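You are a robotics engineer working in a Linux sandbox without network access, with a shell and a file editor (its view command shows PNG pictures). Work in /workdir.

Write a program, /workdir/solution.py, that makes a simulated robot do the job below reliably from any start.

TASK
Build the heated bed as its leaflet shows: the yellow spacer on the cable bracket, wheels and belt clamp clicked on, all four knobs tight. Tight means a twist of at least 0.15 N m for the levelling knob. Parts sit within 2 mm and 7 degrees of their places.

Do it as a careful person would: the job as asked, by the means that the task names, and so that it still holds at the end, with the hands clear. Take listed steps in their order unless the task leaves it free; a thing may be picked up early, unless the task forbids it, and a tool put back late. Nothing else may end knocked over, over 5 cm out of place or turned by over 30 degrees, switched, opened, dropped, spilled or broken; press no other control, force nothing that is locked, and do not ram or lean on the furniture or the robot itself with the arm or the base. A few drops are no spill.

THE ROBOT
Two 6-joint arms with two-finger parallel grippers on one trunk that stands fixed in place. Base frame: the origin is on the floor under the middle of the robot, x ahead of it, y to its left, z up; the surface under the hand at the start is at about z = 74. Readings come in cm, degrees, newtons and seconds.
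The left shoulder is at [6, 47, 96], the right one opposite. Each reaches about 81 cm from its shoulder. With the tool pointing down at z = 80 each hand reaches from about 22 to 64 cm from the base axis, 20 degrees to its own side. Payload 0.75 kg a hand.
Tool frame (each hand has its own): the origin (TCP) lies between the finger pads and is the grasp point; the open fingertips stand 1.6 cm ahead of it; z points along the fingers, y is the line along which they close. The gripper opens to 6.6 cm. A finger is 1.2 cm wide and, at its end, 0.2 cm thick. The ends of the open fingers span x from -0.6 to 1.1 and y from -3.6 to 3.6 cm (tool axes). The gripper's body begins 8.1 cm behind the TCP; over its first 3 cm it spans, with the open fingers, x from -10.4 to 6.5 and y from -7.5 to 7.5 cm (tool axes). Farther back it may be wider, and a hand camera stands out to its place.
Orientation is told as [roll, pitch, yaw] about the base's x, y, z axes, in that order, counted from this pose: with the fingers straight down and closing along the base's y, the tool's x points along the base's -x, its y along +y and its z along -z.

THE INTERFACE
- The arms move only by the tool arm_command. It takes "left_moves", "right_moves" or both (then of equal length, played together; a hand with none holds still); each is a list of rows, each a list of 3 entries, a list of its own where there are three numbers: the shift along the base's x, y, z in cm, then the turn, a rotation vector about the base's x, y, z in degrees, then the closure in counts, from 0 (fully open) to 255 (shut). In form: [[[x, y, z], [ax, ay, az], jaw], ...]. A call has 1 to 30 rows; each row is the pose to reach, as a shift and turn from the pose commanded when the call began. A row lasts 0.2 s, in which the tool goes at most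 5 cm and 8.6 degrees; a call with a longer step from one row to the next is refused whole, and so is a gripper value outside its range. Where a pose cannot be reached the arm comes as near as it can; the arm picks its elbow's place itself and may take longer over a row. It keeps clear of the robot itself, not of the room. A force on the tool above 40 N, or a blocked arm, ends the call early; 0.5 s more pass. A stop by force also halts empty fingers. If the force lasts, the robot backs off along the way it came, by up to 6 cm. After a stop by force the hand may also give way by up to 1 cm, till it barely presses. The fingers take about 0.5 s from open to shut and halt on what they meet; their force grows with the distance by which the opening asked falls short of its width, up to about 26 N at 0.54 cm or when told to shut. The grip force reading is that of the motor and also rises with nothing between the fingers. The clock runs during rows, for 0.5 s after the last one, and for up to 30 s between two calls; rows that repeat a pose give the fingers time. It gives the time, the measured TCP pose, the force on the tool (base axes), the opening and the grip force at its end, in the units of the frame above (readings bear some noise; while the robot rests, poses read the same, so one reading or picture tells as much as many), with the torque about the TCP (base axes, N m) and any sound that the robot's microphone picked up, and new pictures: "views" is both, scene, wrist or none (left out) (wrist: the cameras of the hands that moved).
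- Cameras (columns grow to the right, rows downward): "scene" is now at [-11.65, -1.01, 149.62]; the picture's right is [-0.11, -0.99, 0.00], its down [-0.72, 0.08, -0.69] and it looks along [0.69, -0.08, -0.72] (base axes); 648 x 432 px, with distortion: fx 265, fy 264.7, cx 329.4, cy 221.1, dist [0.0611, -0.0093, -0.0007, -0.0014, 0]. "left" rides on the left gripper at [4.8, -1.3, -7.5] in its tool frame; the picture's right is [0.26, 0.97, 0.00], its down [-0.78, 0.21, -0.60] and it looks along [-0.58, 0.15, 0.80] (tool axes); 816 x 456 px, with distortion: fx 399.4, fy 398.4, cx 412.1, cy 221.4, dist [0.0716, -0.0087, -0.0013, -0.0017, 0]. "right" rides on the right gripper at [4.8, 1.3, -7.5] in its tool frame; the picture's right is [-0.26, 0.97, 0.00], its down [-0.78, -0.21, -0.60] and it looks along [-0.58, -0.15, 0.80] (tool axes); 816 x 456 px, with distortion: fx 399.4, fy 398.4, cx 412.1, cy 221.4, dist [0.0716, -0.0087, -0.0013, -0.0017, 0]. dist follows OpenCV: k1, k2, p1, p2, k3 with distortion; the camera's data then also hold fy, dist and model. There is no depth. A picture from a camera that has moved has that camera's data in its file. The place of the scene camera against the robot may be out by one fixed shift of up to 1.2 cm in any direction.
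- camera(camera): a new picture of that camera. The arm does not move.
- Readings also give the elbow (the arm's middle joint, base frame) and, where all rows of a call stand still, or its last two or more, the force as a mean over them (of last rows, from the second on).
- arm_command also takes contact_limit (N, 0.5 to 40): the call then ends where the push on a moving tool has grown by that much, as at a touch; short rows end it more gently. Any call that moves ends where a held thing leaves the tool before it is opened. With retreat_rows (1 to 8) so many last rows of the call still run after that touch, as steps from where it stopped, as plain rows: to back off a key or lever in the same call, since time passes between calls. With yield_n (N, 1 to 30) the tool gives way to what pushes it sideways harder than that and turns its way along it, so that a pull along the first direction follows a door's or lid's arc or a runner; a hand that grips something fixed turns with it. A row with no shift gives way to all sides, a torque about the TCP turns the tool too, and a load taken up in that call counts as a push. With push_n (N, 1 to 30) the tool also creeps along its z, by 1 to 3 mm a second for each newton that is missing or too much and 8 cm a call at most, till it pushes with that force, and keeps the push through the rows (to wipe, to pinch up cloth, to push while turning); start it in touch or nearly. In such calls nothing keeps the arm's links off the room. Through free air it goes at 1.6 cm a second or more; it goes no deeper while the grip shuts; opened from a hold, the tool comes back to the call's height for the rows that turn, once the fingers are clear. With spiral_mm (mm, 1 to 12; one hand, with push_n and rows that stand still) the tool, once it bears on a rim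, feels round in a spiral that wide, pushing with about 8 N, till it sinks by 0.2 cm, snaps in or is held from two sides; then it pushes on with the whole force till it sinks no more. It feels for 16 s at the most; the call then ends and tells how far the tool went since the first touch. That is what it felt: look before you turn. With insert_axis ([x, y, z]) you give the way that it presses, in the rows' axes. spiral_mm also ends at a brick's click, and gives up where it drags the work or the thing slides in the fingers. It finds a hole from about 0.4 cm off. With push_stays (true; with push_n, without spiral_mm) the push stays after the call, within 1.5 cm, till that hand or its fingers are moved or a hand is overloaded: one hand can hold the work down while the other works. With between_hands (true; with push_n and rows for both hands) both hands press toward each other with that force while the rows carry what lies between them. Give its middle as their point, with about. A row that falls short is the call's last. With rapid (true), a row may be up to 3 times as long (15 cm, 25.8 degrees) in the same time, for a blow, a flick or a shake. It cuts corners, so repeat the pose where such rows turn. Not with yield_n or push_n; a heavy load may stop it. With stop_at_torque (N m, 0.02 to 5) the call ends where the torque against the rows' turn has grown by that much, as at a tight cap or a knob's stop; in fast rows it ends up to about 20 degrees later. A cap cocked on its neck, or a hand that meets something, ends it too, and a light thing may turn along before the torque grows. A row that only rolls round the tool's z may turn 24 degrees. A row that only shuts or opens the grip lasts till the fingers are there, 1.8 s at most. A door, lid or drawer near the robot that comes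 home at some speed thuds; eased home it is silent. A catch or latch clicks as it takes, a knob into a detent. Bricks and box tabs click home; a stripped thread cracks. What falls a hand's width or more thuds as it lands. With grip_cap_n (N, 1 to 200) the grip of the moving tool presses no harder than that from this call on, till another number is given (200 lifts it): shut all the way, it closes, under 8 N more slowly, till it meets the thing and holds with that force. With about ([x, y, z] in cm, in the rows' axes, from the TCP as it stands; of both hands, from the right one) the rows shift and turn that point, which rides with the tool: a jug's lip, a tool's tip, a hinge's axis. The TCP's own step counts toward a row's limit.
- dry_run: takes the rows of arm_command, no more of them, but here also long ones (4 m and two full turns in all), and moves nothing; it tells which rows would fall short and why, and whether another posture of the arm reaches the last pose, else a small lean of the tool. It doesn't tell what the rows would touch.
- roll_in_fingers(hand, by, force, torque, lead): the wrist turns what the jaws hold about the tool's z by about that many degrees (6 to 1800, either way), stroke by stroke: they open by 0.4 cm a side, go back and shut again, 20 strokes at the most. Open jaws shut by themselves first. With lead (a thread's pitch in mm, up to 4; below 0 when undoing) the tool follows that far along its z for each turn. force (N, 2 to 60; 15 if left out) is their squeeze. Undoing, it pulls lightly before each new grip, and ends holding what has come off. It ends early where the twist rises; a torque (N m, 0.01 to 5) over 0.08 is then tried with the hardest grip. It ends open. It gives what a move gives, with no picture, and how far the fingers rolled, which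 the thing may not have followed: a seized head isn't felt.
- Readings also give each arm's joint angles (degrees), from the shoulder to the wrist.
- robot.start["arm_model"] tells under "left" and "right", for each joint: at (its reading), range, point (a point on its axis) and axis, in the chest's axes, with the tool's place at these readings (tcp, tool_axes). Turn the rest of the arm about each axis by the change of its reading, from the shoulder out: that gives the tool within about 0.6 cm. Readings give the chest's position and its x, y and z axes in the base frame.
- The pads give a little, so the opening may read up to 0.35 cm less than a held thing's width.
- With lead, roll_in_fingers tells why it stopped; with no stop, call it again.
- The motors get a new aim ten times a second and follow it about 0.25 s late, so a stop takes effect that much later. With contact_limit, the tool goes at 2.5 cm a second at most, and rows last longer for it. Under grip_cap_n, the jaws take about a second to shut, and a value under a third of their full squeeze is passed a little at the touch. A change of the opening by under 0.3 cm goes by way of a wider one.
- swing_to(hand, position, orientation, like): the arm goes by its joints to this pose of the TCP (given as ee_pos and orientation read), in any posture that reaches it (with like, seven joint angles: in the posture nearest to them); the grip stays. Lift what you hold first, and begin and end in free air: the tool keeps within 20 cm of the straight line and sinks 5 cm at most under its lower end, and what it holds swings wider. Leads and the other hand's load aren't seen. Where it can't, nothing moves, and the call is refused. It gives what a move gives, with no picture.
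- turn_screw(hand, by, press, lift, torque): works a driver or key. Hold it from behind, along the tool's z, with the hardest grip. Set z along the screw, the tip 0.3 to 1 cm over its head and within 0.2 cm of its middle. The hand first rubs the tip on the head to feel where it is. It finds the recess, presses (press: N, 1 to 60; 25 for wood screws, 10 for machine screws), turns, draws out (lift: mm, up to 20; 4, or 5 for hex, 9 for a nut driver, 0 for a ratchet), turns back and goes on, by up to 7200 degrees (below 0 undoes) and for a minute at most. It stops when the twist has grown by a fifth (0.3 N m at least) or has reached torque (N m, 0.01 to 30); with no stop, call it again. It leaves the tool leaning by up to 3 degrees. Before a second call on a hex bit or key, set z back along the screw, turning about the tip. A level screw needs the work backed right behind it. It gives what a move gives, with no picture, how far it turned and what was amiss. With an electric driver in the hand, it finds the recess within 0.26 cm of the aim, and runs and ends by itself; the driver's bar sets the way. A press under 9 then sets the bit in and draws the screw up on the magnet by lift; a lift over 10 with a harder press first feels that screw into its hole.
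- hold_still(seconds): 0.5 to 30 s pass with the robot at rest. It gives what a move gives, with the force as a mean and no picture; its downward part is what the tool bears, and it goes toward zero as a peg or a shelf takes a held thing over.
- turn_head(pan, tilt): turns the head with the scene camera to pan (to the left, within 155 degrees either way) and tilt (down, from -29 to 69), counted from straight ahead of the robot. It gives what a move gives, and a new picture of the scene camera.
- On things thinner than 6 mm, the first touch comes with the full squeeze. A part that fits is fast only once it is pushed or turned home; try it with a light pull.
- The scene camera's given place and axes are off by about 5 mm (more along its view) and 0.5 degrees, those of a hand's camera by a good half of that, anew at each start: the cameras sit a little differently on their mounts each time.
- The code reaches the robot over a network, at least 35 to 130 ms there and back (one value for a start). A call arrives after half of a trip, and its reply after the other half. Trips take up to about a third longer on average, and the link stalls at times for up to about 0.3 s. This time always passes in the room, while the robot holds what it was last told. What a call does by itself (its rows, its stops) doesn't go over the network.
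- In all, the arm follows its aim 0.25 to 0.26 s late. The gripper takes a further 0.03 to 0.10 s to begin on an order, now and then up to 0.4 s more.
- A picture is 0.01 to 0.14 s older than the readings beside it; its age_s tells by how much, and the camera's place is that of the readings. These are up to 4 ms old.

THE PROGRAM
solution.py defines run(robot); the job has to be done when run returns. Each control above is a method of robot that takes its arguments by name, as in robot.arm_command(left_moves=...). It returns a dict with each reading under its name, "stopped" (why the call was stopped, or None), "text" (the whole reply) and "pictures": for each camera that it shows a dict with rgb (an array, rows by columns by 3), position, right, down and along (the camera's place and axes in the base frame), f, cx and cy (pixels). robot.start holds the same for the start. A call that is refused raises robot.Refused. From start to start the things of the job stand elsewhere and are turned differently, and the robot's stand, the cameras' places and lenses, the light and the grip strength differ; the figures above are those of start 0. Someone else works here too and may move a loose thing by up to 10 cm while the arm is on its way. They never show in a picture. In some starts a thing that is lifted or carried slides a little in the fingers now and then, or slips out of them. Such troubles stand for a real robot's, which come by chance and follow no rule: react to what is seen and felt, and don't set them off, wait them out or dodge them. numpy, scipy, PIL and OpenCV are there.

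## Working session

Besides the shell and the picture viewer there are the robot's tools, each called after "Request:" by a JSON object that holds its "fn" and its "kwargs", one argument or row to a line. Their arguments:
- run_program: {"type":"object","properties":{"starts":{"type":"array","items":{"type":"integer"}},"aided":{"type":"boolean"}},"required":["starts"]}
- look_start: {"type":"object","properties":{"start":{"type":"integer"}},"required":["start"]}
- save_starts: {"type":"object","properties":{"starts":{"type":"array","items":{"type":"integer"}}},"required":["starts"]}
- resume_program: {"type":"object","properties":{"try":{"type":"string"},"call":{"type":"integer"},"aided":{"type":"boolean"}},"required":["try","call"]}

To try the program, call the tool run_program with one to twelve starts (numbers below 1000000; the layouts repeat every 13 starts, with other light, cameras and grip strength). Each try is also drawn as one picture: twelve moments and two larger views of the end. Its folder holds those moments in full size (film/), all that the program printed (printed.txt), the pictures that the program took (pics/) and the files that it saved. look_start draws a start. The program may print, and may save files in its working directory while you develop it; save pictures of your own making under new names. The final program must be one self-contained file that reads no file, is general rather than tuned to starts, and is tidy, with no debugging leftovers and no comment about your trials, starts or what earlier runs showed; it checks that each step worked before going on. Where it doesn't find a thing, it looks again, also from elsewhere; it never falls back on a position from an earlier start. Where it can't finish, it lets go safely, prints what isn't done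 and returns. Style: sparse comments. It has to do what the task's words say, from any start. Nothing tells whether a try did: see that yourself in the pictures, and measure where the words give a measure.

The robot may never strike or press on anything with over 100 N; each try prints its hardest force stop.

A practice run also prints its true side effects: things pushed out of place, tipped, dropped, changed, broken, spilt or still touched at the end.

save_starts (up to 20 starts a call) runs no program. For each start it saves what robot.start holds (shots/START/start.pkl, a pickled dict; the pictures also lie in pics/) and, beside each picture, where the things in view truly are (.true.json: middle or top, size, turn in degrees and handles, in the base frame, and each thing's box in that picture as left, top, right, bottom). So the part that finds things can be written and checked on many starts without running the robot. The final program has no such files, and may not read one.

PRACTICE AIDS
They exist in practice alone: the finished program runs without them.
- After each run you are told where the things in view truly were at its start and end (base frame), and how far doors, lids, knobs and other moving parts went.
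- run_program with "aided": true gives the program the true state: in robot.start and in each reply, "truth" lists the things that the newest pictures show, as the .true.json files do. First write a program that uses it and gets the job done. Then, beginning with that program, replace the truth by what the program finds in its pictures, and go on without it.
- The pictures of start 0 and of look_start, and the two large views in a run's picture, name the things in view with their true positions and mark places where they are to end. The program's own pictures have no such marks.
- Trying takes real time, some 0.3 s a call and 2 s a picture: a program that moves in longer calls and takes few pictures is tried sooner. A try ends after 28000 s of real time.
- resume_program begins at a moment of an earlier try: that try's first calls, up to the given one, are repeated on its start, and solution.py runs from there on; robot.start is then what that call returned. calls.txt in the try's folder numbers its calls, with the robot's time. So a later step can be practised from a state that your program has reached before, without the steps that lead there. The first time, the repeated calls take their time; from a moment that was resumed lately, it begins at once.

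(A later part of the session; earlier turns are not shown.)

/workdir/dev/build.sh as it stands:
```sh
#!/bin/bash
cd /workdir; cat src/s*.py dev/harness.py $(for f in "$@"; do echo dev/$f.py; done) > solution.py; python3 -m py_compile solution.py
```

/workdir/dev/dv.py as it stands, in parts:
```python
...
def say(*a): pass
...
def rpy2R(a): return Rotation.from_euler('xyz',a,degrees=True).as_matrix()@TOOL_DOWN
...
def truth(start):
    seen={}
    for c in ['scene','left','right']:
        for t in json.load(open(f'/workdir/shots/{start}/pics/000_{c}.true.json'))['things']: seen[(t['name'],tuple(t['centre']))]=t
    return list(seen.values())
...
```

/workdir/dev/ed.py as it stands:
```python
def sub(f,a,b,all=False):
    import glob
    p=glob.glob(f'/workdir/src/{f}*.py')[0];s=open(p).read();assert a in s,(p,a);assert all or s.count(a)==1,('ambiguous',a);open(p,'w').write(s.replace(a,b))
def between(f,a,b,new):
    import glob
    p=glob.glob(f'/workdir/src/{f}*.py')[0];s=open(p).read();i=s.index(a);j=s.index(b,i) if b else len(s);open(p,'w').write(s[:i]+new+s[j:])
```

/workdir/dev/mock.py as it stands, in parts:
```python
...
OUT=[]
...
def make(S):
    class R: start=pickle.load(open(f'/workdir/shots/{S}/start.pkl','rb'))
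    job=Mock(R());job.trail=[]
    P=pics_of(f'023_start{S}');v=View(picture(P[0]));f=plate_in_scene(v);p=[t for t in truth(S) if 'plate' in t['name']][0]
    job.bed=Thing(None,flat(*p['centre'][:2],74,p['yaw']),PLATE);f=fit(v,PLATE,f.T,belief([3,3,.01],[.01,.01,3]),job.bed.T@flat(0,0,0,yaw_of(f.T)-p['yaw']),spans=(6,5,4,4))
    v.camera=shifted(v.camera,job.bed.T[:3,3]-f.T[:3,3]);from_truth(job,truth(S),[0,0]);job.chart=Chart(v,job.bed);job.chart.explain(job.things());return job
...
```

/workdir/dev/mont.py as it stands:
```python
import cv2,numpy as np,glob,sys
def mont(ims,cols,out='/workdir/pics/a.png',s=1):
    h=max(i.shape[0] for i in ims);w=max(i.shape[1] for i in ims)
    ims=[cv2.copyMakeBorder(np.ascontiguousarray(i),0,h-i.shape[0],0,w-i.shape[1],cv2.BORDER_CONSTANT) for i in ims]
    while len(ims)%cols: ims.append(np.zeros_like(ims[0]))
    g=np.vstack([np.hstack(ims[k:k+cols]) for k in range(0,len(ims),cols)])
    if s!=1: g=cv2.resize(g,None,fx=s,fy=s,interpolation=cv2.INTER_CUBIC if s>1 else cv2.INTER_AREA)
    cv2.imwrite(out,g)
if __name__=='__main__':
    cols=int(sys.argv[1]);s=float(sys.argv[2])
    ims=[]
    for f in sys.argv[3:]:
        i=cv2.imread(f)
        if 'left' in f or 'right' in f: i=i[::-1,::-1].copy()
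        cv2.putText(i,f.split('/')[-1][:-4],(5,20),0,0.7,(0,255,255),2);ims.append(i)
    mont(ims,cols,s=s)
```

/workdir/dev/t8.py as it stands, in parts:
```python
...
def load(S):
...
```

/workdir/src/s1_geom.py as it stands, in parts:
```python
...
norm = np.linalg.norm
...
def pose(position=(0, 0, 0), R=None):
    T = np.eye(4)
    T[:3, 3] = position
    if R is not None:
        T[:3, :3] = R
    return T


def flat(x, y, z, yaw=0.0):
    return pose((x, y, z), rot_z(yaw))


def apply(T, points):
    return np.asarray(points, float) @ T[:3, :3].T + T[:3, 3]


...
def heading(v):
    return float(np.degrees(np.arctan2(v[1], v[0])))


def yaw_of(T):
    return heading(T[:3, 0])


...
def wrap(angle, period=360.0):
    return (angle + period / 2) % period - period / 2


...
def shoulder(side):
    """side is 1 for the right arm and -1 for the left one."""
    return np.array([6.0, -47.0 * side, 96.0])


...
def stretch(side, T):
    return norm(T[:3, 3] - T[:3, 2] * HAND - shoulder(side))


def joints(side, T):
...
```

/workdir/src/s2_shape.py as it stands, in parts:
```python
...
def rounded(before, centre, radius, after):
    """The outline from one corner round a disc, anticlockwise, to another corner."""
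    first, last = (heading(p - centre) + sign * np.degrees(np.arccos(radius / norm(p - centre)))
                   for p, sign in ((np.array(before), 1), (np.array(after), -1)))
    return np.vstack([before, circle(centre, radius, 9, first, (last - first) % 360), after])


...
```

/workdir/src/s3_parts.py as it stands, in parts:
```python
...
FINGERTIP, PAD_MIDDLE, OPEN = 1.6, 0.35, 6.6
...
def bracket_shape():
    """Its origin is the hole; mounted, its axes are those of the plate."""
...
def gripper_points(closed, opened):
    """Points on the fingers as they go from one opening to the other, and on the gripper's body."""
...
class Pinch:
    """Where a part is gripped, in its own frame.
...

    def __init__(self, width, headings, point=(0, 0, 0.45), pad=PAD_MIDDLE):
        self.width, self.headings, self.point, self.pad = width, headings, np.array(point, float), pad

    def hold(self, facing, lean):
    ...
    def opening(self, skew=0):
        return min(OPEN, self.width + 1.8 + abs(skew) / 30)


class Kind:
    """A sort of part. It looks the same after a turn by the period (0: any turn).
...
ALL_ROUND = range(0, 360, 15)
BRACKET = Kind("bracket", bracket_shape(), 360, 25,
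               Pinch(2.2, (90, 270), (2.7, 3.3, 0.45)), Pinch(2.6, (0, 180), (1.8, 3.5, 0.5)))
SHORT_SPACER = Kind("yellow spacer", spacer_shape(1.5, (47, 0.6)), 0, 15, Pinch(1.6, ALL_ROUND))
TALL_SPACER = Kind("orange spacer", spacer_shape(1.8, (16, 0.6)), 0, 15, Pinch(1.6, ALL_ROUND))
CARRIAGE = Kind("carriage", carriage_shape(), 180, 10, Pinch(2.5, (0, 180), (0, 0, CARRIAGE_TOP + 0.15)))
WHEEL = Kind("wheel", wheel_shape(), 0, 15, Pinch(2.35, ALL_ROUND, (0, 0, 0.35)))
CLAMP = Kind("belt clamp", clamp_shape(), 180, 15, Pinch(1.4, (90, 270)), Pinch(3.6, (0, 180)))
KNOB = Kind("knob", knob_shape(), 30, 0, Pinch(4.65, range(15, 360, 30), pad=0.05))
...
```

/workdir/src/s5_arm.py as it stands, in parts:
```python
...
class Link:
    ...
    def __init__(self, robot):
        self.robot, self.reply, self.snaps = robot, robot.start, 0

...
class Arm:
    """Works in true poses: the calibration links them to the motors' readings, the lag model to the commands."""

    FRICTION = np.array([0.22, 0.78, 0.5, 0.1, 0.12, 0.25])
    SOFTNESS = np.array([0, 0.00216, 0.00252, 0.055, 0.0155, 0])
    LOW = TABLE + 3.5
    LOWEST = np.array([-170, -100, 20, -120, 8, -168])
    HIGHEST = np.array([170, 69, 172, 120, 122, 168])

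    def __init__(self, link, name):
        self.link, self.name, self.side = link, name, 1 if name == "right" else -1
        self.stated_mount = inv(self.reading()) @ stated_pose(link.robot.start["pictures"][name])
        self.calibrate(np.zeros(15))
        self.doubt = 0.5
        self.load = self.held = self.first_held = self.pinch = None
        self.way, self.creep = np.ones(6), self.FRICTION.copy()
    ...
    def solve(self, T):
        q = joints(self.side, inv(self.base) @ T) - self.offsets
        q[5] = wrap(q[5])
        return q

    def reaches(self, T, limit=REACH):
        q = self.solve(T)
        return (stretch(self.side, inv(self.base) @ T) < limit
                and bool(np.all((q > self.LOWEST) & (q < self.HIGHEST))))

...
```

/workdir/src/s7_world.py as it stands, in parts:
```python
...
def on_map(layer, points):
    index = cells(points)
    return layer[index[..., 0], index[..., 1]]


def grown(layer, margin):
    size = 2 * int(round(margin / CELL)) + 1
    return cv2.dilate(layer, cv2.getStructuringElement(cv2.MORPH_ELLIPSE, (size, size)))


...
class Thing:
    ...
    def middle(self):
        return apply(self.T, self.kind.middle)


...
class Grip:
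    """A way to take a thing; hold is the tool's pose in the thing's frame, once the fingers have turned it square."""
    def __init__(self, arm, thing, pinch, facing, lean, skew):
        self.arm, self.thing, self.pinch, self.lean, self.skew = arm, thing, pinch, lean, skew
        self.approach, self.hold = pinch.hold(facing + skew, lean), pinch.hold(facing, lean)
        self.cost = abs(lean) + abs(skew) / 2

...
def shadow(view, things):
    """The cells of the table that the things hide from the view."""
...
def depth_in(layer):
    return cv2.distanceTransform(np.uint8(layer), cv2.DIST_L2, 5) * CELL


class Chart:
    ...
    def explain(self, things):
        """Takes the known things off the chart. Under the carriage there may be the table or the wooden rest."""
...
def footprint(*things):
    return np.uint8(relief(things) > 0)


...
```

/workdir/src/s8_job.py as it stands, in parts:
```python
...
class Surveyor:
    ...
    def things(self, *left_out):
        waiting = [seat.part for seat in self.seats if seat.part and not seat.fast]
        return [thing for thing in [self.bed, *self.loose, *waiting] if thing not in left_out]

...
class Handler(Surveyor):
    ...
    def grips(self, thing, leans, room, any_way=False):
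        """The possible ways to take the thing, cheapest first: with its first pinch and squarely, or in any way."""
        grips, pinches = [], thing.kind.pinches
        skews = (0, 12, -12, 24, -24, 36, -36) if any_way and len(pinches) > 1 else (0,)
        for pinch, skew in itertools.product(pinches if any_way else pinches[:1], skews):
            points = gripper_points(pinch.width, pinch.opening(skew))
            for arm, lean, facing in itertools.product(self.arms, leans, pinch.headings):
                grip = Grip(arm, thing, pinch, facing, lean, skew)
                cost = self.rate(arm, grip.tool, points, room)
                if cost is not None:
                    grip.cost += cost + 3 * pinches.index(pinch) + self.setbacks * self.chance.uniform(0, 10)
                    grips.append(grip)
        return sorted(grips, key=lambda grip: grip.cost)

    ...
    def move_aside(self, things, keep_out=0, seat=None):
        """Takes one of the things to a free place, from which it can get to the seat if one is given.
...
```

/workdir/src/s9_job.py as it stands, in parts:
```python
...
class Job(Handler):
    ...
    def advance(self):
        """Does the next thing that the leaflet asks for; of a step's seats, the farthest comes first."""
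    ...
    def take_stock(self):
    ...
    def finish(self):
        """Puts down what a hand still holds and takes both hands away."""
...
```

View /workdir/pics/a.png

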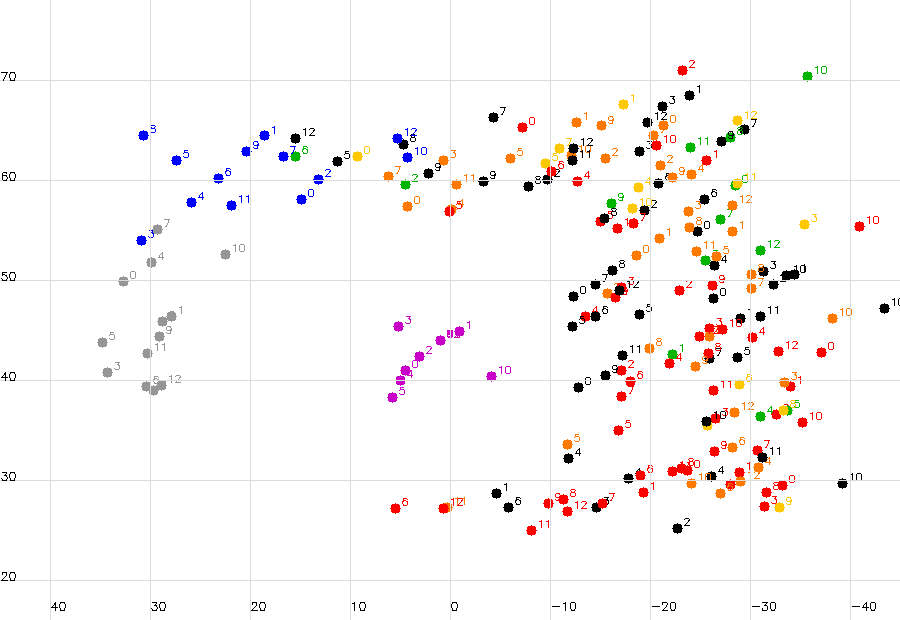

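```bash
cd /workdir/dev; cat > mock2.py <<'EOF'
from mock import *
import mock
SH={1:(-5,0),2:(0,0),3:(0,0),4:(0,0),5:(0,-5),6:(0,0),7:(0,-10),8:(0,0),9:(-5,-5),10:(0,-5),11:(0,-5),12:(0,0)}
def synth(seed):
    g=np.random.default_rng(seed);S=int(g.integers(1,13));job=make(S);c=job.chart;sh=np.array(SH[S],float)
    old=shadow(c.view,[t for t in job.things() if t.kind is not CARRIAGE])
    c.seen_bare=c.seen_bare|(grown(old,1.8)&c.table);c.wood=c.wood&~grown(old,.8)
    car=[t for t in job.loose if t.kind is CARRIAGE];kinds=[t.kind for t in job.loose if t.kind is not CARRIAGE];job.loose=car[:]
    keep=grown(footprint(*car),1.0)|grown(np.uint8(depth_in(c.wood)>1),1.0)
    for k in range(300):
        job.bed.T=flat(*(np.array([g.uniform(38.5,46),g.uniform(-1,6)])+sh),74,-90+g.uniform(-8,8)+90*g.integers(4)*(g.random()<.3))
        if not (footprint(job.bed)&keep).any(): break
    c.explain(job.things());ok=(depth_in(c.table)>.3)&(c.heights<77)
    for kind in kinds:
        while True:
            x,y=(g.uniform(53,66),g.uniform(3,32)) if kind is BRACKET else (g.uniform(25,71.5),g.uniform(-37,17))
            if y>6 and x<56 or (x>67 and y>-19): continue
            t=Thing(kind,flat(*(np.array([x,y])+sh),74,g.uniform(0,360))@pose(-kind.middle*[1,1,0]));f=footprint(t)
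            if not (grown(f,1.5)&(footprint(*job.things())|keep)).any() and ok[f>0].all(): job.loose.append(t);break
    c.explain(job.things());return S,job
if __name__=='__main__':
  for seed in range(int(sys.argv[1]),int(sys.argv[2])):
    S,job=synth(seed);OUT.clear();t0=time.time();bad=''
    try:
        for k in range(45):
            if all(s.fast for s in job.seats): break
            job.advance()
        else: bad='ENDLESS'
    except Trouble as e: bad='TROUBLE '+str(e)
    print(seed,S,f'{time.time()-t0:.0f}s',bad or 'ok',sum('aside' in o for o in OUT),' | '.join(OUT),flush=True)
EOF
export OMP_NUM_THREADS=1 OPENBLAS_NUM_THREADS=1
(timeout 560 python3 mock2.py 0 60 > /tmp/m1.txt 2>&1 & timeout 560 python3 mock2.py 100 160 > /tmp/m2.txt 2>&1; wait); cat /tmp/m1.txt /tmp/m2.txt | awk '{print $1,$2,$3,$4,$5}' | tr '\n' ';'; echo; grep -hv " ok " /tmp/m1.txt /tmp/m2.txt | cut -c1-900
```

```text
0 11 14s TROUBLE the;1 6 17s ok 6;2 11 25s ok 6;3 10 3s TROUBLE the;4 9 14s ok 3;5 9 20s ok 5;6 6 25s ok 6;7 12 3s TROUBLE the;8 9 15s ok 4;9 6 15s ok 5;10 10 18s ok 5;11 2 13s ok 6;12 8 20s ok 9;13 11 24s ok 7;14 2 19s ok 5;15 12 34s ok 9;16 7 10s TROUBLE the;17 9 19s ok 5;18 11 24s ok 6;19 8 22s ok 7;20 11 24s TROUBLE the;21 4 19s TROUBLE the;22 10 24s ok 8;23 1 16s ok 5;24 5 11s ok 6;25 7 14s ok 4;26 11 28s ok 8;27 1 18s ok 5;100 10 20s ok 7;101 4 28s ok 9;102 6 17s ok 4;103 7 5s TROUBLE the;104 9 16s ok 3;105 4 31s ok 9;106 7 25s ok 7;107 2 11s TROUBLE the;108 1 17s ok 5;109 7 18s ok 8;110 8 3s TROUBLE the;111 6 15s ok 5;112 3 23s ok 7;113 4 11s ok 5;114 2 13s ok 4;115 8 13s TROUBLE the;116 3 21s ok 6;117 2 15s TROUBLE the;118 5 20s ok 6;119 6 19s ok 5;120 4 20s ok 7;121 4 30s ok 8;122 11 13s TROUBLE the;123 1 15s ok 4;124 11 9s TROUBLE the;125 6 27s ok 8;126 4 13s TROUBLE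 the;127 7 16s TROUBLE the;128 9 21s ok 5;
0 11 14s TROUBLE the wheel cannot be taken 4 pull r0 [-3.  5.] -> 37.2,-0.9,2 | aside brac l35/0/0 [65. 16.]->[57.1 24.9 74. ] | br:l15c20 | aside yell r30/0/0 [ 65. -13.]->[40.6  6.4 74.3] | ye:l0c7 | or:r0c5 | or:r10c16 | or:r-15c34 | ca:l0c4 | wh:r10c16 | wh:r0c5 | aside whee r30/0/0 [59. -4.]->[ 52.  -19.4  74. ] | wh:r0c6 | aside knob r30/0/0 [63. -8.]->[ 54.4 -23.   74. ]
3 10 3s TROUBLE the bracket cannot be taken 1 pull l0 [-3.5  1.5] -> 38.9,-0.6,4 | aside oran r40/0/0 [60. -1.]->[ 38.8 -17.   74. ]
7 12 3s TROUBLE the bracket cannot be taken 1 pull r0 [-8.5 -3. ] -> 37.6,0.3,-7 | aside oran r40/0/0 [62. -3.]->[ 44.8 -25.4  74. ]
16 7 10s TROUBLE the wheel cannot be taken 2 pull r0 [-3.5  8.5] -> 36.9,-3.2,9 | aside brac r45/0/0 [64. -6.]->[31.7 15.7 74. ] | br:l10c22 | aside yell l25/0/0 [57.  5.]->[37.6 14.2 74. ] | ye:l0c6 | or:r0c5 | or:r0c5 | or:r0c6 | ca:l5c11 | wh:r5c11 | wh:r0c5 | wh:r15c21
20 11 24s TROUBLE the knob cannot be taken 6 pull l0 [-4.  4.] -> 37.9,-1.2,-0 | br:l25c55 | aside yell r0/0/0 [ 38. -26.]->[31.  -0.8 74.3] | ye:l0c5 | or:r0c5 | or:r5c12 | or:r15c21 | ca:l0c5 | wh:r10c17 | wh:r0c5 | wh:r0c5 | aside whee r25/0/0 [57. -4.]->[ 50.8 -18.2  74. ] | wh:r0c5 | aside belt r40/0/0 [66. -9.]->[ 49.6 -18.2  74. ] | be:r0c10 | aside knob r0/0/0 [ 33. -29.]->[28.6 -2.  74.3] | kn:l0c2 | aside knob r10/0/0 [ 61. -22.]->[ 58.  -32.6  74. ] | kn:r0c0 | aside knob r20/0/0 [ 69. -32.]->[37.6  8.2 74.3] | kn:l0c1
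21 4 19s TROUBLE the knob cannot be taken 5 pull r0 [-5.  -3.5] -> 38.1,0.3,-1 | aside brac l30/0/0 [66. 15.]->[51.7 14.3 74. ] | br:l-10c22 | aside yell r0/0/0 [ 57. -25.]->[35.2  1.6 74.3] | ye:l0c7 | or:r0c5 | or:r-15c37 | aside oran r35/0/0 [60. -4.]->[41.8  7.6 74.3] | or:l0c5 | ca:l0c4 | wh:r15c20 | wh:r0c5 | wh:r0c5 | wh:r15c21 | aside belt l25/0/1 [60. 11.]->[50.8 16.6 74. ] | be:l0c10 | aside knob r0/0/0 [ 45. -21.]->[29.2  3.4 74.3] | kn:l0c4 | kn:r0c0 | kn:r0c1
103 7 5s TROUBLE the bracket cannot be taken 2 pull r0 [-2.5  7.5] -> 36.4,-3.6,-9 | pull r0 [1.5 2.5] -> 36.9,-2.1,7 | aside carr l0/0/0 [55. 19.]->[36.4 21.4 75.8] | aside knob l40/0/0 [59.  1.]->[ 30.4 -19.4  74. ]
107 2 11s TROUBLE the wheel cannot be taken 2 pull r0 [-3.5 -1.5] -> 39.1,0.5,-4 | br:l-5c36 | or:r0c6 | aside yell r0/0/0 [ 40. -32.]->[31.  -0.8 74.3] | ye:l0c6 | or:r0c5 | aside oran l40/0/0 [66. 11.]->[48.4 16.6 74. ] | or:l0c5 | ca:l0c4 | wh:r0c10 | wh:r15c23 | wh:r0c7
110 8 3s TROUBLE the bracket cannot be taken 2 pull r0 [-3.5 -2.5] -> 39.1,1.3,-2 | aside whee l20/0/0 [57.  7.]->[52.  17.8 74. ] | aside oran l35/0/0 [58.  1.]->[47.2 16.6 74. ]
115 8 13s TROUBLE the yellow spacer cannot be taken 3 pull r0 [-4.5 -2. ] -> 39.3,0.1,-5 | aside brac l15/0/1 [62. 21.]->[54.9 30.8 74. ] | br:l0c7 | or:r0c6 | aside oran r0/0/0 [ 38. -17.]->[32.2 -0.2 74.3] | or:l0c5 | aside whee l45/0/0 [63.  4.]->[49.6 16.6 74. ]
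117 2 15s TROUBLE the wheel cannot be taken 4 pull r0 [-1.5 -1. ] -> 38.3,2.1,-1 | aside brac l30/0/1 [64. 12.]->[56.1 28.4 74. ] | br:l5c17 | or:r0c6 | aside yell r0/0/0 [ 56. -20.]->[35.2  1.6 74.3] | ye:l0c5 | or:r0c5 | or:r-15c28 | ca:l0c3 | wh:r5c10 | wh:r15c28 | aside whee r35/0/0 [59. -2.]->[ 46.  -14.6  74. ] | wh:r0c5 | aside knob r25/0/0 [ 60. -10.]->[ 55.6 -26.6  74. ]
122 11 13s TROUBLE the belt clamp cannot be taken 3 pull r0 [-2.   2.5] -> 37.8,-0.9,0 | aside brac l5/0/1 [60. 20.]->[56.1 24.8 74. ] | br:l15c27 | aside yell r0/0/0 [ 48. -29.]->[32.2 -0.2 74.3] | ye:l0c7 | or:r0c5 | or:r10c16 | or:r0c5 | ca:l0c4 | wh:r10c16 | wh:r0c5 | wh:r0c6 | aside whee l25/0/0 [61. 11.]->[55.6 23.8 74. ] | wh:l0c8
124 11 9s TROUBLE the wheel cannot be taken 2 pull l0 [-9.   2.5] -> 37.7,-0.8,9 | br:l5c11 | or:r0c10 | aside yell r0/0/0 [ 37. -20.]->[31.  -0.8 74.3] | ye:l0c5 | or:r15c22 | aside oran l35/0/0 [65. 10.]->[41.8 -8.  74.3] | or:r0c5 | ca:l0c3 | wh:r0c6 | wh:r10c17 | wh:r0c5
126 4 13s TROUBLE the wheel cannot be taken 4 aside oran r0/0/0 [30.  2.]->[ 32.8 -19.4  74. ] | pull r20 [-8.   0.5] -> 39.3,1.8,-12 | aside brac l35/0/0 [63.  6.]->[40.   7.3 74.3] | br:l10c20 | or:r0c7 | aside yell r0/0/0 [ 47. -27.]->[32.8  0.4 74.3] | ye:l0c5 | or:r5c12 | or:r15c27 | ca:l0c4 | wh:r5c11 | wh:l5c11 | wh:r0c5 | aside belt r40/0/0 [63. -6.]->[ 49.6 -15.8  74. ]
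127 7 16s TROUBLE the wheel cannot be taken 4 pull r0 [-2.5  7.5] -> 36.3,-2.8,-9 | aside brac l30/0/1 [61.  5.]->[32.1 16.9 74. ] | br:l15c25 | aside yell r10/0/0 [ 66. -42.]->[34.   1.  74.3] | ye:l0c6 | or:r0c8 | or:r5c11 | aside oran r30/0/0 [58. -3.]->[ 52.  -19.4  74. ] | or:r0c5 | ca:l5c10 | wh:r5c10 | wh:r0c5 | wh:r15c23 | aside knob r35/0/0 [63. -8.]->[ 50.8 -19.4  74. ]
```

```bash
cd /workdir/dev; cat > u4.py <<'EOF'
from mock2 import *
d=lambda p:min(norm(np.array(p[:2])-shoulder(s)[:2]) for s in (1,-1))
R=sorted([(round(d(t['centre']),1),S,t['name'][-6:],t['centre'][:2]) for S in range(13) for t in truth(S) if 'plate' not in t['name']])[::-1]
print(R[:14])
N=dict(wheel=WHEEL,bracket=BRACKET,knob=KNOB,yellow=SHORT_SPACER,belt=CLAMP,orange=TALL_SPACER)
for l in open('/tmp/m1.txt').readlines()+open('/tmp/m2.txt').readlines():
    w=l.split()
    if w[3]=='TROUBLE':
        S,job=synth(int(w[0]));k=N[w[5]]
        print(w[0],w[5],sorted([(round(d(t.middle),1),t.middle[:2].round(1).tolist()) for t in job.loose if t.kind is k])[-1:])
EOF
python3 u4.py
```

```text
[(np.float64(72.7), 3, 'spacer', [62.0, 0.7]), (np.float64(71.6), 12, 'racket', [64.2, 5.3]), (np.float64(71.5), 8, ' wheel', [63.6, 4.7]), (np.float64(70.7), 10, 'racket', [62.3, 4.3]), (np.float64(69.5), 7, 'spacer', [60.4, -3.8]), (np.float64(69.4), 4, 'spacer', [57.1, -0.1]), (np.float64(69.3), 7, 'racket', [62.4, 6.7]), (np.float64(69.2), 2, 'g knob', [71.0, -23.2]), (np.float64(69.1), 5, ' wheel', [61.9, 6.3]), (np.float64(68.6), 7, ' wheel', [66.3, -14.3]), (np.float64(68.4), 2, ' clamp', [59.6, 4.5]), (np.float64(67.7), 11, 'spacer', [59.6, -5.6]), (np.float64(67.3), 0, 'g knob', [60.3, -7.2]), (np.float64(66.9), 12, ' wheel', [63.2, -12.3])]
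0 wheel [(np.float64(74.1), [63.7, 0.5])]
3 bracket [(np.float64(73.1), [65.1, 4.0])]
7 bracket [(np.float64(73.0), [64.4, 3.2])]
16 wheel [(np.float64(74.6), [65.3, 1.8])]
20 knob [(np.float64(75.4), [65.3, -0.5])]
21 knob [(np.float64(74.1), [63.5, 0.2])]
103 bracket [(np.float64(74.6), [65.5, 2.0])]
107 wheel [(np.float64(74.3), [65.5, -2.6])]
110 bracket [(np.float64(71.9), [64.4, 5.0])]
115 yellow [(np.float64(75.3), [66.0, -1.6])]
117 wheel [(np.float64(74.2), [63.5, -0.1])]
122 belt [(np.float64(75.2), [66.6, 2.4])]
124 wheel [(np.float64(75.9), [65.6, -0.0])]
126 wheel [(np.float64(74.7), [64.3, -0.3])]
127 wheel [(np.float64(75.9), [66.8, -1.6])]
```

```bash
cd /workdir/dev; cat > u5.py <<'EOF'
from mock2 import *
d=lambda p:min(norm(np.array(p[:2])-shoulder(s)[:2]) for s in (1,-1))
for seed,k in [(3,BRACKET),(7,BRACKET),(110,BRACKET),(0,WHEEL),(107,WHEEL),(117,WHEEL),(21,KNOB),(16,WHEEL)]:
    S,job=synth(seed);t=max([t for t in job.loose if t.kind is k],key=lambda t:d(t.middle));job.loose=[t];job.bed.T=flat(37,0,74,-90)
    room=job.room(t);out=[]
    for pinch in k.pinches:
      for skew in ((0,12,-12,24,-24,36,-36) if k is BRACKET else (0,)):
        pts=gripper_points(pinch.width,pinch.opening(skew))
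        for arm,lean,f in itertools.product(job.arms,(40,45,50,55),pinch.headings):
            g=Grip(arm,t,pinch,f,lean,skew);st=stretch(arm.side,g.tool)
            if st<60.3:
                P=apply(g.tool,pts);hit=P[:,2]<=on_map(room.layers[0],P)+.08
                out.append((lean,round(st,1),arm.name[0],skew,k.pinches.index(pinch),'reach' if arm.reaches(g.tool,61) else arm.solve(g.tool).round().tolist(),round(P[-600:,2].min(),1),int(hit.sum())))
    print(seed,k.name,t.middle[:2].round(1),round(yaw_of(t.T)))
    for lean in (40,45,50,55):
        o=sorted(x for x in out if x[0]==lean)[:2]
        if o: print('    ',str(o).replace('np.float64',''))
EOF
python3 u5.py
```

```text
3 bracket [65.1  4. ] -133
     [(45, (60.0), 'l', 0, 0, [36.0, 76.0, 27.0, 10.0, 32.0, -14.0], (76.4), 0), (45, (60.0), 'l', 12, 0, [39.0, 76.0, 27.0, -10.0, 32.0, 14.0], (76.4), 0)]
     [(50, (58.9), 'l', 0, 0, [35.0, 72.0, 38.0, 17.0, 20.0, -21.0], (75.5), 0), (50, (58.9), 'l', 12, 0, [39.0, 72.0, 38.0, -17.0, 20.0, 21.0], (75.5), 0)]
     [(55, (58.0), 'l', 0, 0, [35.0, 71.0, 45.0, 34.0, 12.0, -38.0], (74.6), 0), (55, (58.0), 'l', 12, 0, [39.0, 71.0, 45.0, -33.0, 11.0, 37.0], (74.6), 0)]
7 bracket [64.4  3.2] -64
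     [(45, (59.6), 'l', 24, 1, [35.0, 74.0, 32.0, 8.0, 29.0, -11.0], (76.5), 0), (45, (59.7), 'l', 36, 1, [38.0, 75.0, 31.0, -13.0, 31.0, 18.0], (76.5), 0)]
     [(50, (58.5), 'l', 24, 1, [35.0, 71.0, 41.0, 14.0, 18.0, -17.0], (75.6), 0), (50, (58.6), 'l', 36, 1, [38.0, 71.0, 41.0, -22.0, 20.0, 27.0], (75.6), 0)]
     [(55, (57.6), 'l', 24, 1, [35.0, 69.0, 48.0, 30.0, 9.0, -33.0], (74.7), 0), (55, (57.7), 'l', 36, 1, [38.0, 70.0, 47.0, -42.0, 12.0, 47.0], (74.7), 0)]
110 bracket [64.4  5. ] -107
     [(45, (59.3), 'l', -24, 0, [35.0, 73.0, 35.0, 9.0, 28.0, -12.0], (76.4), 0), (45, (59.3), 'l', -12, 0, [38.0, 73.0, 34.0, -13.0, 29.0, 18.0], (76.4), 0)]
     [(50, (58.2), 'l', -24, 0, [35.0, 70.0, 44.0, 16.0, 17.0, -19.0], (75.5), 0), (50, (58.2), 'l', -12, 0, [38.0, 70.0, 43.0, -23.0, 19.0, 28.0], (75.5), 0)]
     [(55, (57.2), 'l', -24, 0, 'reach', (74.6), 0), (55, (57.3), 'l', -12, 0, 'reach', (74.6), 0)]
0 wheel [63.7  0.5] 86
     [(45, (59.8), 'l', 0, 0, [40.0, 75.0, 30.0, -9.0, 30.0, 12.0], (76.3), 0), (45, (60.0), 'l', 0, 0, [36.0, 76.0, 28.0, 16.0, 33.0, -23.0], (76.3), 0)]
     [(50, (58.6), 'l', 0, 0, [40.0, 71.0, 40.0, -15.0, 19.0, 19.0], (75.4), 0), (50, (58.9), 'l', 0, 0, [36.0, 72.0, 39.0, 27.0, 22.0, -33.0], (75.4), 0)]
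     [(55, (57.7), 'l', 0, 0, [40.0, 70.0, 47.0, -32.0, 10.0, 35.0], (74.5), 0), (55, (58.0), 'l', 0, 0, [36.0, 71.0, 45.0, 47.0, 14.0, -54.0], (74.5), 0)]
107 wheel [65.5 -2.6] 72
     [(45, (59.9), 'r', 0, 0, [35.0, 76.0, 28.0, 9.0, 31.0, -12.0], (76.3), 0), (45, (60.1), 'r', 0, 0, [39.0, 77.0, 25.0, -15.0, 34.0, 21.0], (76.3), 0)]
     [(50, (58.8), 'r', 0, 0, [35.0, 72.0, 39.0, 16.0, 20.0, -19.0], (75.4), 0), (50, (59.0), 'r', 0, 0, [39.0, 73.0, 37.0, -25.0, 22.0, 32.0], (75.4), 0)]
     [(55, (57.9), 'r', 0, 0, [35.0, 70.0, 45.0, 32.0, 11.0, -35.0], (74.5), 0), (55, (58.1), 'r', 0, 0, [40.0, 71.0, 44.0, -45.0, 15.0, 51.0], (74.5), 0)]
117 wheel [63.5 -0.1] 100
     [(45, (59.8), 'r', 0, 0, [39.0, 75.0, 30.0, 2.0, 30.0, -2.0], (76.3), 0), (45, (60.0), 'l', 0, 0, [40.0, 76.0, 28.0, -7.0, 31.0, 10.0], (76.3), 0)]
     [(50, (58.7), 'r', 0, 0, [39.0, 72.0, 40.0, 3.0, 18.0, -3.0], (75.4), 0), (50, (58.9), 'l', 0, 0, [41.0, 72.0, 39.0, -13.0, 20.0, 16.0], (75.4), 0)]
     [(55, (57.7), 'r', 0, 0, [39.0, 70.0, 47.0, 6.0, 9.0, -7.0], (74.5), 0), (55, (57.9), 'l', 0, 0, [41.0, 71.0, 45.0, -27.0, 10.0, 30.0], (74.5), 0)]
21 knob [63.5  0.2] -130
     [(45, (59.8), 'r', 0, 0, [40.0, 75.0, 30.0, -7.0, 30.0, 9.0], (76.2), 0), (45, (60.1), 'l', 0, 0, [35.0, 78.0, 25.0, 23.0, 36.0, -33.0], (76.2), 0)]
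     [(50, (58.7), 'r', 0, 0, [40.0, 72.0, 40.0, -12.0, 19.0, 15.0], (75.3), 0), (50, (59.1), 'l', 0, 0, [35.0, 73.0, 36.0, 36.0, 26.0, -45.0], (75.3), 0)]
     [(55, (57.8), 'r', 0, 0, [41.0, 70.0, 46.0, -26.0, 9.0, 29.0], (74.4), 0), (55, (58.2), 'l', 0, 0, [44.0, 72.0, 43.0, -54.0, 19.0, 64.0], (74.4), 0)]
16 wheel [65.3  1.8] -14
     [(45, (60.3), 'l', 0, 0, [36.0, 79.0, 22.0, 10.0, 34.0, -14.0], (76.3), 0)]
     [(50, (59.2), 'l', 0, 0, [36.0, 74.0, 36.0, 17.0, 22.0, -21.0], (75.4), 0), (50, (59.3), 'l', 0, 0, [40.0, 74.0, 35.0, -22.0, 23.0, 27.0], (75.4), 0)]
     [(55, (58.3), 'l', 0, 0, [35.0, 72.0, 43.0, 33.0, 13.0, -37.0], (74.5), 0), (55, (58.4), 'l', 0, 0, [40.0, 72.0, 42.0, -39.0, 14.0, 45.0], (74.5), 0)]
```

```bash
cd /workdir/dev; python3 - <<'EOF'
from dv import *
s=pickle.load(open('/workdir/shots/3/start.pkl','rb'))
m=s['arm_model']['right'];print(m.keys() if isinstance(m,dict) else type(m))
for j in (m['joints'] if 'joints' in m else m): print({k:v for k,v in j.items() if k in('at','range')})
print(s['right_joint angles'],joints(1,pose(s['right_ee_pos'],rpy2R(s['right_orientation']))))
# highest shoulder angle read/commanded in the runs
for run in sorted(glob.glob('/workdir/runs/02[678]_start*')):
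    L=pickle.load(open(run+'/log.pkl','rb'))
    q=max((e['r'][h+'_joint angles'][1],h,e['r'][h+'_joint angles'][2],e['r'][h+'_joint angles'][4]) for e in L for h in('left','right') if h+'_joint angles' in e['r'])
    if q[0]>67.5: print(run[-11:],q)
EOF
grep -h "ASIDE" ../runs/02[678]_start*/out.txt | grep -E "lean (45|50)" | cut -c1-110
```

```text
dict_keys(['at', 'range', 'point', 'axis', 'slides', 'tcp', 'tool_axes'])
[257] ASIDE orange spacer left lean 45 skew 0 w 1.6 [62.51  1.73 74.9 ] -> [56.8 28.6 74. ] 79 t 536.3
[124] ASIDE bracket left lean 45 skew 24 w 2.2 [64.48  6.13 74.7 ] -> [40.6   7.95 74.3 ] 126 t 245.5
[237] ASIDE orange spacer left lean 45 skew 0 w 1.6 [62.44  1.74 74.9 ] -> [30.4 16.6 74. ] 80 t 476.8
[94] ASIDE bracket left lean 45 skew 24 w 2.2 [64.48  6.06 74.7 ] -> [54.55 28.9  74.  ] 114 t 190.0
[241] ASIDE orange spacer left lean 45 skew 0 w 1.6 [62.57  1.78 74.9 ] -> [30.4 15.4 74. ] 80 t 493.8Traceback (most recent call last):
  File "<stdin>", line 4, in <module>
AttributeError: 'str' object has no attribute 'items'
```

```bash
cd /workdir/dev; python3 - <<'EOF'
from dv import *
s=pickle.load(open('/workdir/shots/3/start.pkl','rb'))
m=s['arm_model']['right'];print(m['at'],m['range'])
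print(s['right_joint angles'],joints(1,pose(s['right_ee_pos'],rpy2R(s['right_orientation']))))
for run in sorted(glob.glob('/workdir/runs/02[678]_start*')):
    L=pickle.load(open(run+'/log.pkl','rb'))
    q=max((e['r'][h+'_joint angles'][1],h,e['r'][h+'_joint angles'][2],e['r'][h+'_joint angles'][4]) for e in L for h in('left','right') if h+'_joint angles' in e['r'])
    if q[0]>67.5: print(run[-11:],q)
EOF
```

```text
[23.76, 13.78, 0.0, 85.18, 0.08, 82.34, 23.58] [[-175.0, 175.0], [-104.0, 70.0], [0.0, 0.0], [2.0, 178.0], [-175.0, 175.0], [-105.0, 126.0], [-175.0, 175.0]]
[23.8, 13.8, 0.0, 85.2, 0.1, 82.3, 23.6] [23.735 13.776 85.208  0.116 82.276 23.614]
026_start27 (67.6, 'right', 0.0, 5.0)
026_start29 (67.9, 'left', 0.0, 12.9)
026_start33 (69.2, 'right', 0.0, 0.6)
026_start35 (69.9, 'right', 0.0, -2.8)
026_start36 (68.0, 'left', 0.0, 16.2)
027_start38 (68.0, 'left', 0.0, 32.9)
027_start44 (68.1, 'right', 0.0, 0.1)
027_start46 (68.8, 'right', 0.0, 0.8)
027_start49 (67.8, 'left', 0.0, 16.3)
028_start51 (68.2, 'left', 0.0, 32.4)
028_start58 (70.5, 'left', 0.0, 0.8)
028_start59 (69.0, 'right', 0.0, 0.9)
```

```bash
cd /workdir/dev; cat > u6.py <<'EOF'
from mock2 import *
S,job=synth(1);job.loose=[];job.bed.T=flat(30,0,74,-90);job.chart.heights*=0;room=job.room();job.arms=job.arms[:1]
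def limit(k,yaw,leans):
    lo,hi=66,77
    for _ in range(7):
        d=(lo+hi)/2;p=np.array([6,47])+d*np.array([.8,-.6]);t=Thing(k,flat(*p,74,yaw)@pose(-k.middle*[1,1,0]))
        if job.grips(t,leans,room,True): lo=d
        else: hi=d
    return lo
for top,leans in [(Arm.HIGHEST[1],(40,45,50)),(69.6,(40,45,50)),(69.6,(40,44,48,52))]:
    Arm.HIGHEST=Arm.HIGHEST.astype(float);Arm.HIGHEST[1]=top
    print(top,leans)
    for k in (BRACKET,CLAMP,KNOB,WHEEL,SHORT_SPACER):
        L=[limit(k,y,leans) for y in np.linspace(0,k.period or 15,24 if k is BRACKET else 8 if k is CLAMP else 3,endpoint=False)]
        print('  ',k.name,np.round(L,1))
EOF
OMP_NUM_THREADS=1 timeout 550 python3 u6.py
```

```text
69 (40, 45, 50)
   bracket [74.2 73.8 74.2 74.6 74.9 75.2 75.3 74.7 74.3 73.9 73.5 73.1 72.8 73.  72.6 72.1 71.8 71.7 71.6 72.2 72.5 72.9 73.2 73.7]
   belt clamp [73.5 73.4 73.4 73.4 73.5 73.4 73.4 73.4]
   knob [73.3 73.5 73. ]
   wheel [73.2 73.4 73.4]
   yellow spacer [73.3 73.4 73.4]
69.6 (40, 45, 50)
   bracket [74.3 74.  74.4 74.9 75.  75.4 75.5 74.9 74.5 74.1 73.7 73.3 73.  73.2 72.8 72.4 72.  71.8 71.8 72.4 72.7 73.1 73.5 73.9]
   belt clamp [73.6 73.6 73.6 73.6 73.6 73.6 73.6 73.6]
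   knob [73.5 73.7 73.3]
   wheel [73.5 73.6 73.6]
   yellow spacer [73.5 73.6 73.6]
69.6 (40, 44, 48, 52)
   bracket [74.6 74.2 74.7 75.  75.3 75.5 75.7 75.1 74.8 74.3 73.9 73.6 73.1 73.5 73.  72.5 72.3 72.1 72.  72.6 73.  73.3 73.6 74.2]
   belt clamp [73.8 73.7 73.8 73.8 73.8 73.7 73.8 73.8]
   knob [73.3 73.5 73. ]
   wheel [73.6 73.7 73.8]
   yellow spacer [73.7 73.8 73.8]
```

```bash
cd /workdir/dev; python3 - <<'EOF'
from dv import *
o=np.vstack([rounded((1.4, 2.1), np.zeros(2), 1.0, (4.0, 0.1))]);print(o[[0,1,-2,-1]],heading(o[0]-o[1]),heading(o[-1]-o[-2]),BRACKET.middle)
from ed import *
sub('s5','HIGHEST = np.array([170, 69, 172,','HIGHEST = np.array([170, 69.5, 172,')
EOF
grep -h -A8 "ASIDE bracket left lean 45" ../runs/027_start38/out.txt ../runs/028_start51/out.txt | cut -c1-150 | sed 's/  */ /g'
```

```text
[[ 1.4    2.1  ]
 [-0.544  0.839]
 [ 0.274 -0.962]
 [ 4.     0.1  ]] 32.96819623389975 15.904987550788402 [1.501 1.902 0.7  ]
[124] ASIDE bracket left lean 45 skew 24 w 2.2 [64.48 6.13 74.7 ] -> [40.6 7.95 74.3 ] 126 t 245.5
[127] track bracket [-0.2 -0.05 -0.06 -0.08 -0.38 0.47] 0.78 92
[128] land [-0.06 -0.11 0.13 -0.67 0.14 0.01] 1.1 [ 0. 0.04 0.23 0. -0.44 0. ]
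[129] land [-0.12 -0.11 0.09 -0.71 0.2 -0.06] 1.1 [ 0. 0.03 0.21 0. -0.56 0. ]
[130] land [-0.02 -0.1 -0.06 -0.56 -0.04 0.02] 0.7 [ 0. -0.21 0.35 0. -0.25 0. ]
[131] gripped 2.15 tips [ 0.2 -0.33 0.21]
[134] load [-0.03 -0.01 0.43 0.31 -2.74 -0.19] 0.59 0 [0.59, 0.3, 0.54, 0.23, 0.56, 0.25, 0.57, 0.24, 0.56, 0.21]
[135] land [-0.24 -0.26 0.04 -0.12 -0.42 -0.44] 1.2 [ 0. 0.13 0.13 -0.67 0.17 0. ]
[136] land [-0.14 -0.24 0.02 0.17 -0.73 -0.41] 1.0 [ 0. 0.03 0.19 -0.38 0.16 0. ]
--
[94] ASIDE bracket left lean 45 skew 24 w 2.2 [64.48 6.06 74.7 ] -> [54.55 28.9 74. ] 114 t 190.0
[97] track bracket [-0.13 0.06 -0.08 -0.18 -0.33 0.26] 0.74 104
[98] land [-0.03 0. -0.15 0.1 0.21 -0.19] 1.0 [ 0. -0.15 0.08 0. -0.04 0. ]
[99] gripped 2.12 tips [ 0.11 -0.34 0.08]
[102] load [-0.42 0.08 0.34 2.47 0.62 0.25] 0.53 0.4 [0.5, 0.19, 0.44, 0.41, 0.52, 0.08, 0.53, 0.05, 0.0, 0.0]
[103] land [ 0.06 0.1 -0.07 0.3 -0.1 0.24] 0.6 [ 0. -0.14 0.13 0. -0.12 0. ]
[104] lowered [ 0.08 0.06 -0.07 0.3 -0.27 0.29] [-8.8 5.2 5.6]
[108] track bracket [ 0.01 0.01 -0.04 -0.5 -0.03 -0.46] 0.7 113
[108] MOUNT the bracket left lean 10 [56.89 29.86 74.7 ] 18 t 223.8
```

```bash
cd /workdir/dev; python3 - <<'EOF'
from ed import *
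sub('s3','''    def __init__(self, width, headings, point=(0, 0, 0.45), pad=PAD_MIDDLE):
        self.width, self.headings, self.point, self.pad = width, headings, np.array(point, float), pad
''','''    def __init__(self, width, headings, point=(0, 0, 0.45), pad=PAD_MIDDLE, cost=0):
        self.width, self.headings, self.pad, self.cost = width, headings, pad, cost
        self.point = np.array(point, float)
''')
sub('s3','''BRACKET = Kind("bracket", bracket_shape(), 360, 25,
               Pinch(2.2, (90, 270), (2.7, 3.3, 0.45)), Pinch(2.6, (0, 180), (1.8, 3.5, 0.5)))
''','''BRACKET = Kind("bracket", bracket_shape(), 360, 25, Pinch(2.2, (90, 270), (2.7, 3.3, 0.45)),
               Pinch(2.6, (0, 180), (1.8, 3.5, 0.5), cost=3), Pinch(2.1, (24,), (0.1, 0.05, 0), cost=90))
''')
sub('s3','Pinch(3.6, (0, 180)))','Pinch(3.6, (0, 180), cost=3))')
sub('s7','self.cost = abs(lean) + abs(skew) / 2','self.cost = pinch.cost + abs(lean) + abs(skew) / 2')
sub('s8','grip.cost += cost + 3 * pinches.index(pinch) + self.setbacks','grip.cost += cost + self.setbacks')
EOF
sed -i 's/^for top,leans in .*/for top,leans in [(69.5,(40,45,50))]:/; s/for k in (BRACKET,CLAMP,KNOB,WHEEL,SHORT_SPACER)/for k in (BRACKET,)/' u6.py; python3 u6.py
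cat > x1.py <<'EOF'
def main(robot):
    BRACKET.pinches[2].cost=-60
    job=Job(robot);job.take_stock();job.lost=False
    b=[t for t in job.loose if t.kind is BRACKET]
    for k in range(2):
        try:
            say('TEST',k,b[0].middle,yaw_of(b[0].T));job.move_aside(b,grown(footprint(*b),3.0))
        except Trouble as e:
            say('TROUBLE',e);job.take_stock();b=[t for t in job.loose if t.kind is BRACKET]
    job.finish()
EOF
cd ..; dev/build.sh x1; cd dev; python3 - <<'EOF'
from dv import *
for S in range(13):
    t=[t for t in truth(S) if 'bracket' in t['name']][0];print(S,t['centre'][:2],round(wrap(t['yaw']+24-heading(np.array(t['centre'])-shoulder(-1)))),end='; ')
EOF
```

```text
69.5 (40, 45, 50)
   bracket [74.3 74.  74.4 74.8 75.  75.4 75.5 74.9 74.5 74.1 73.6 73.3 73.  73.2 72.8 72.3 73.6 75.4 75.6 75.6 75.4 74.9 74.5 73.9]
0 [53.1, 14.9] -29; 1 [59.4, 18.6] 30; 2 [60.1, 13.2] -114; 3 [54.0, 30.9] 134; 4 [57.8, 25.9] -54; 5 [62.0, 22.4] 155; 6 [60.2, 23.2] -93; 7 [62.4, 6.7] 41; 8 [64.5, 30.7] 12; 9 [57.9, 15.4] 179; 10 [62.3, 4.3] -104; 11 [57.5, 16.9] 111; 12 [64.2, 5.3] -107; 
```

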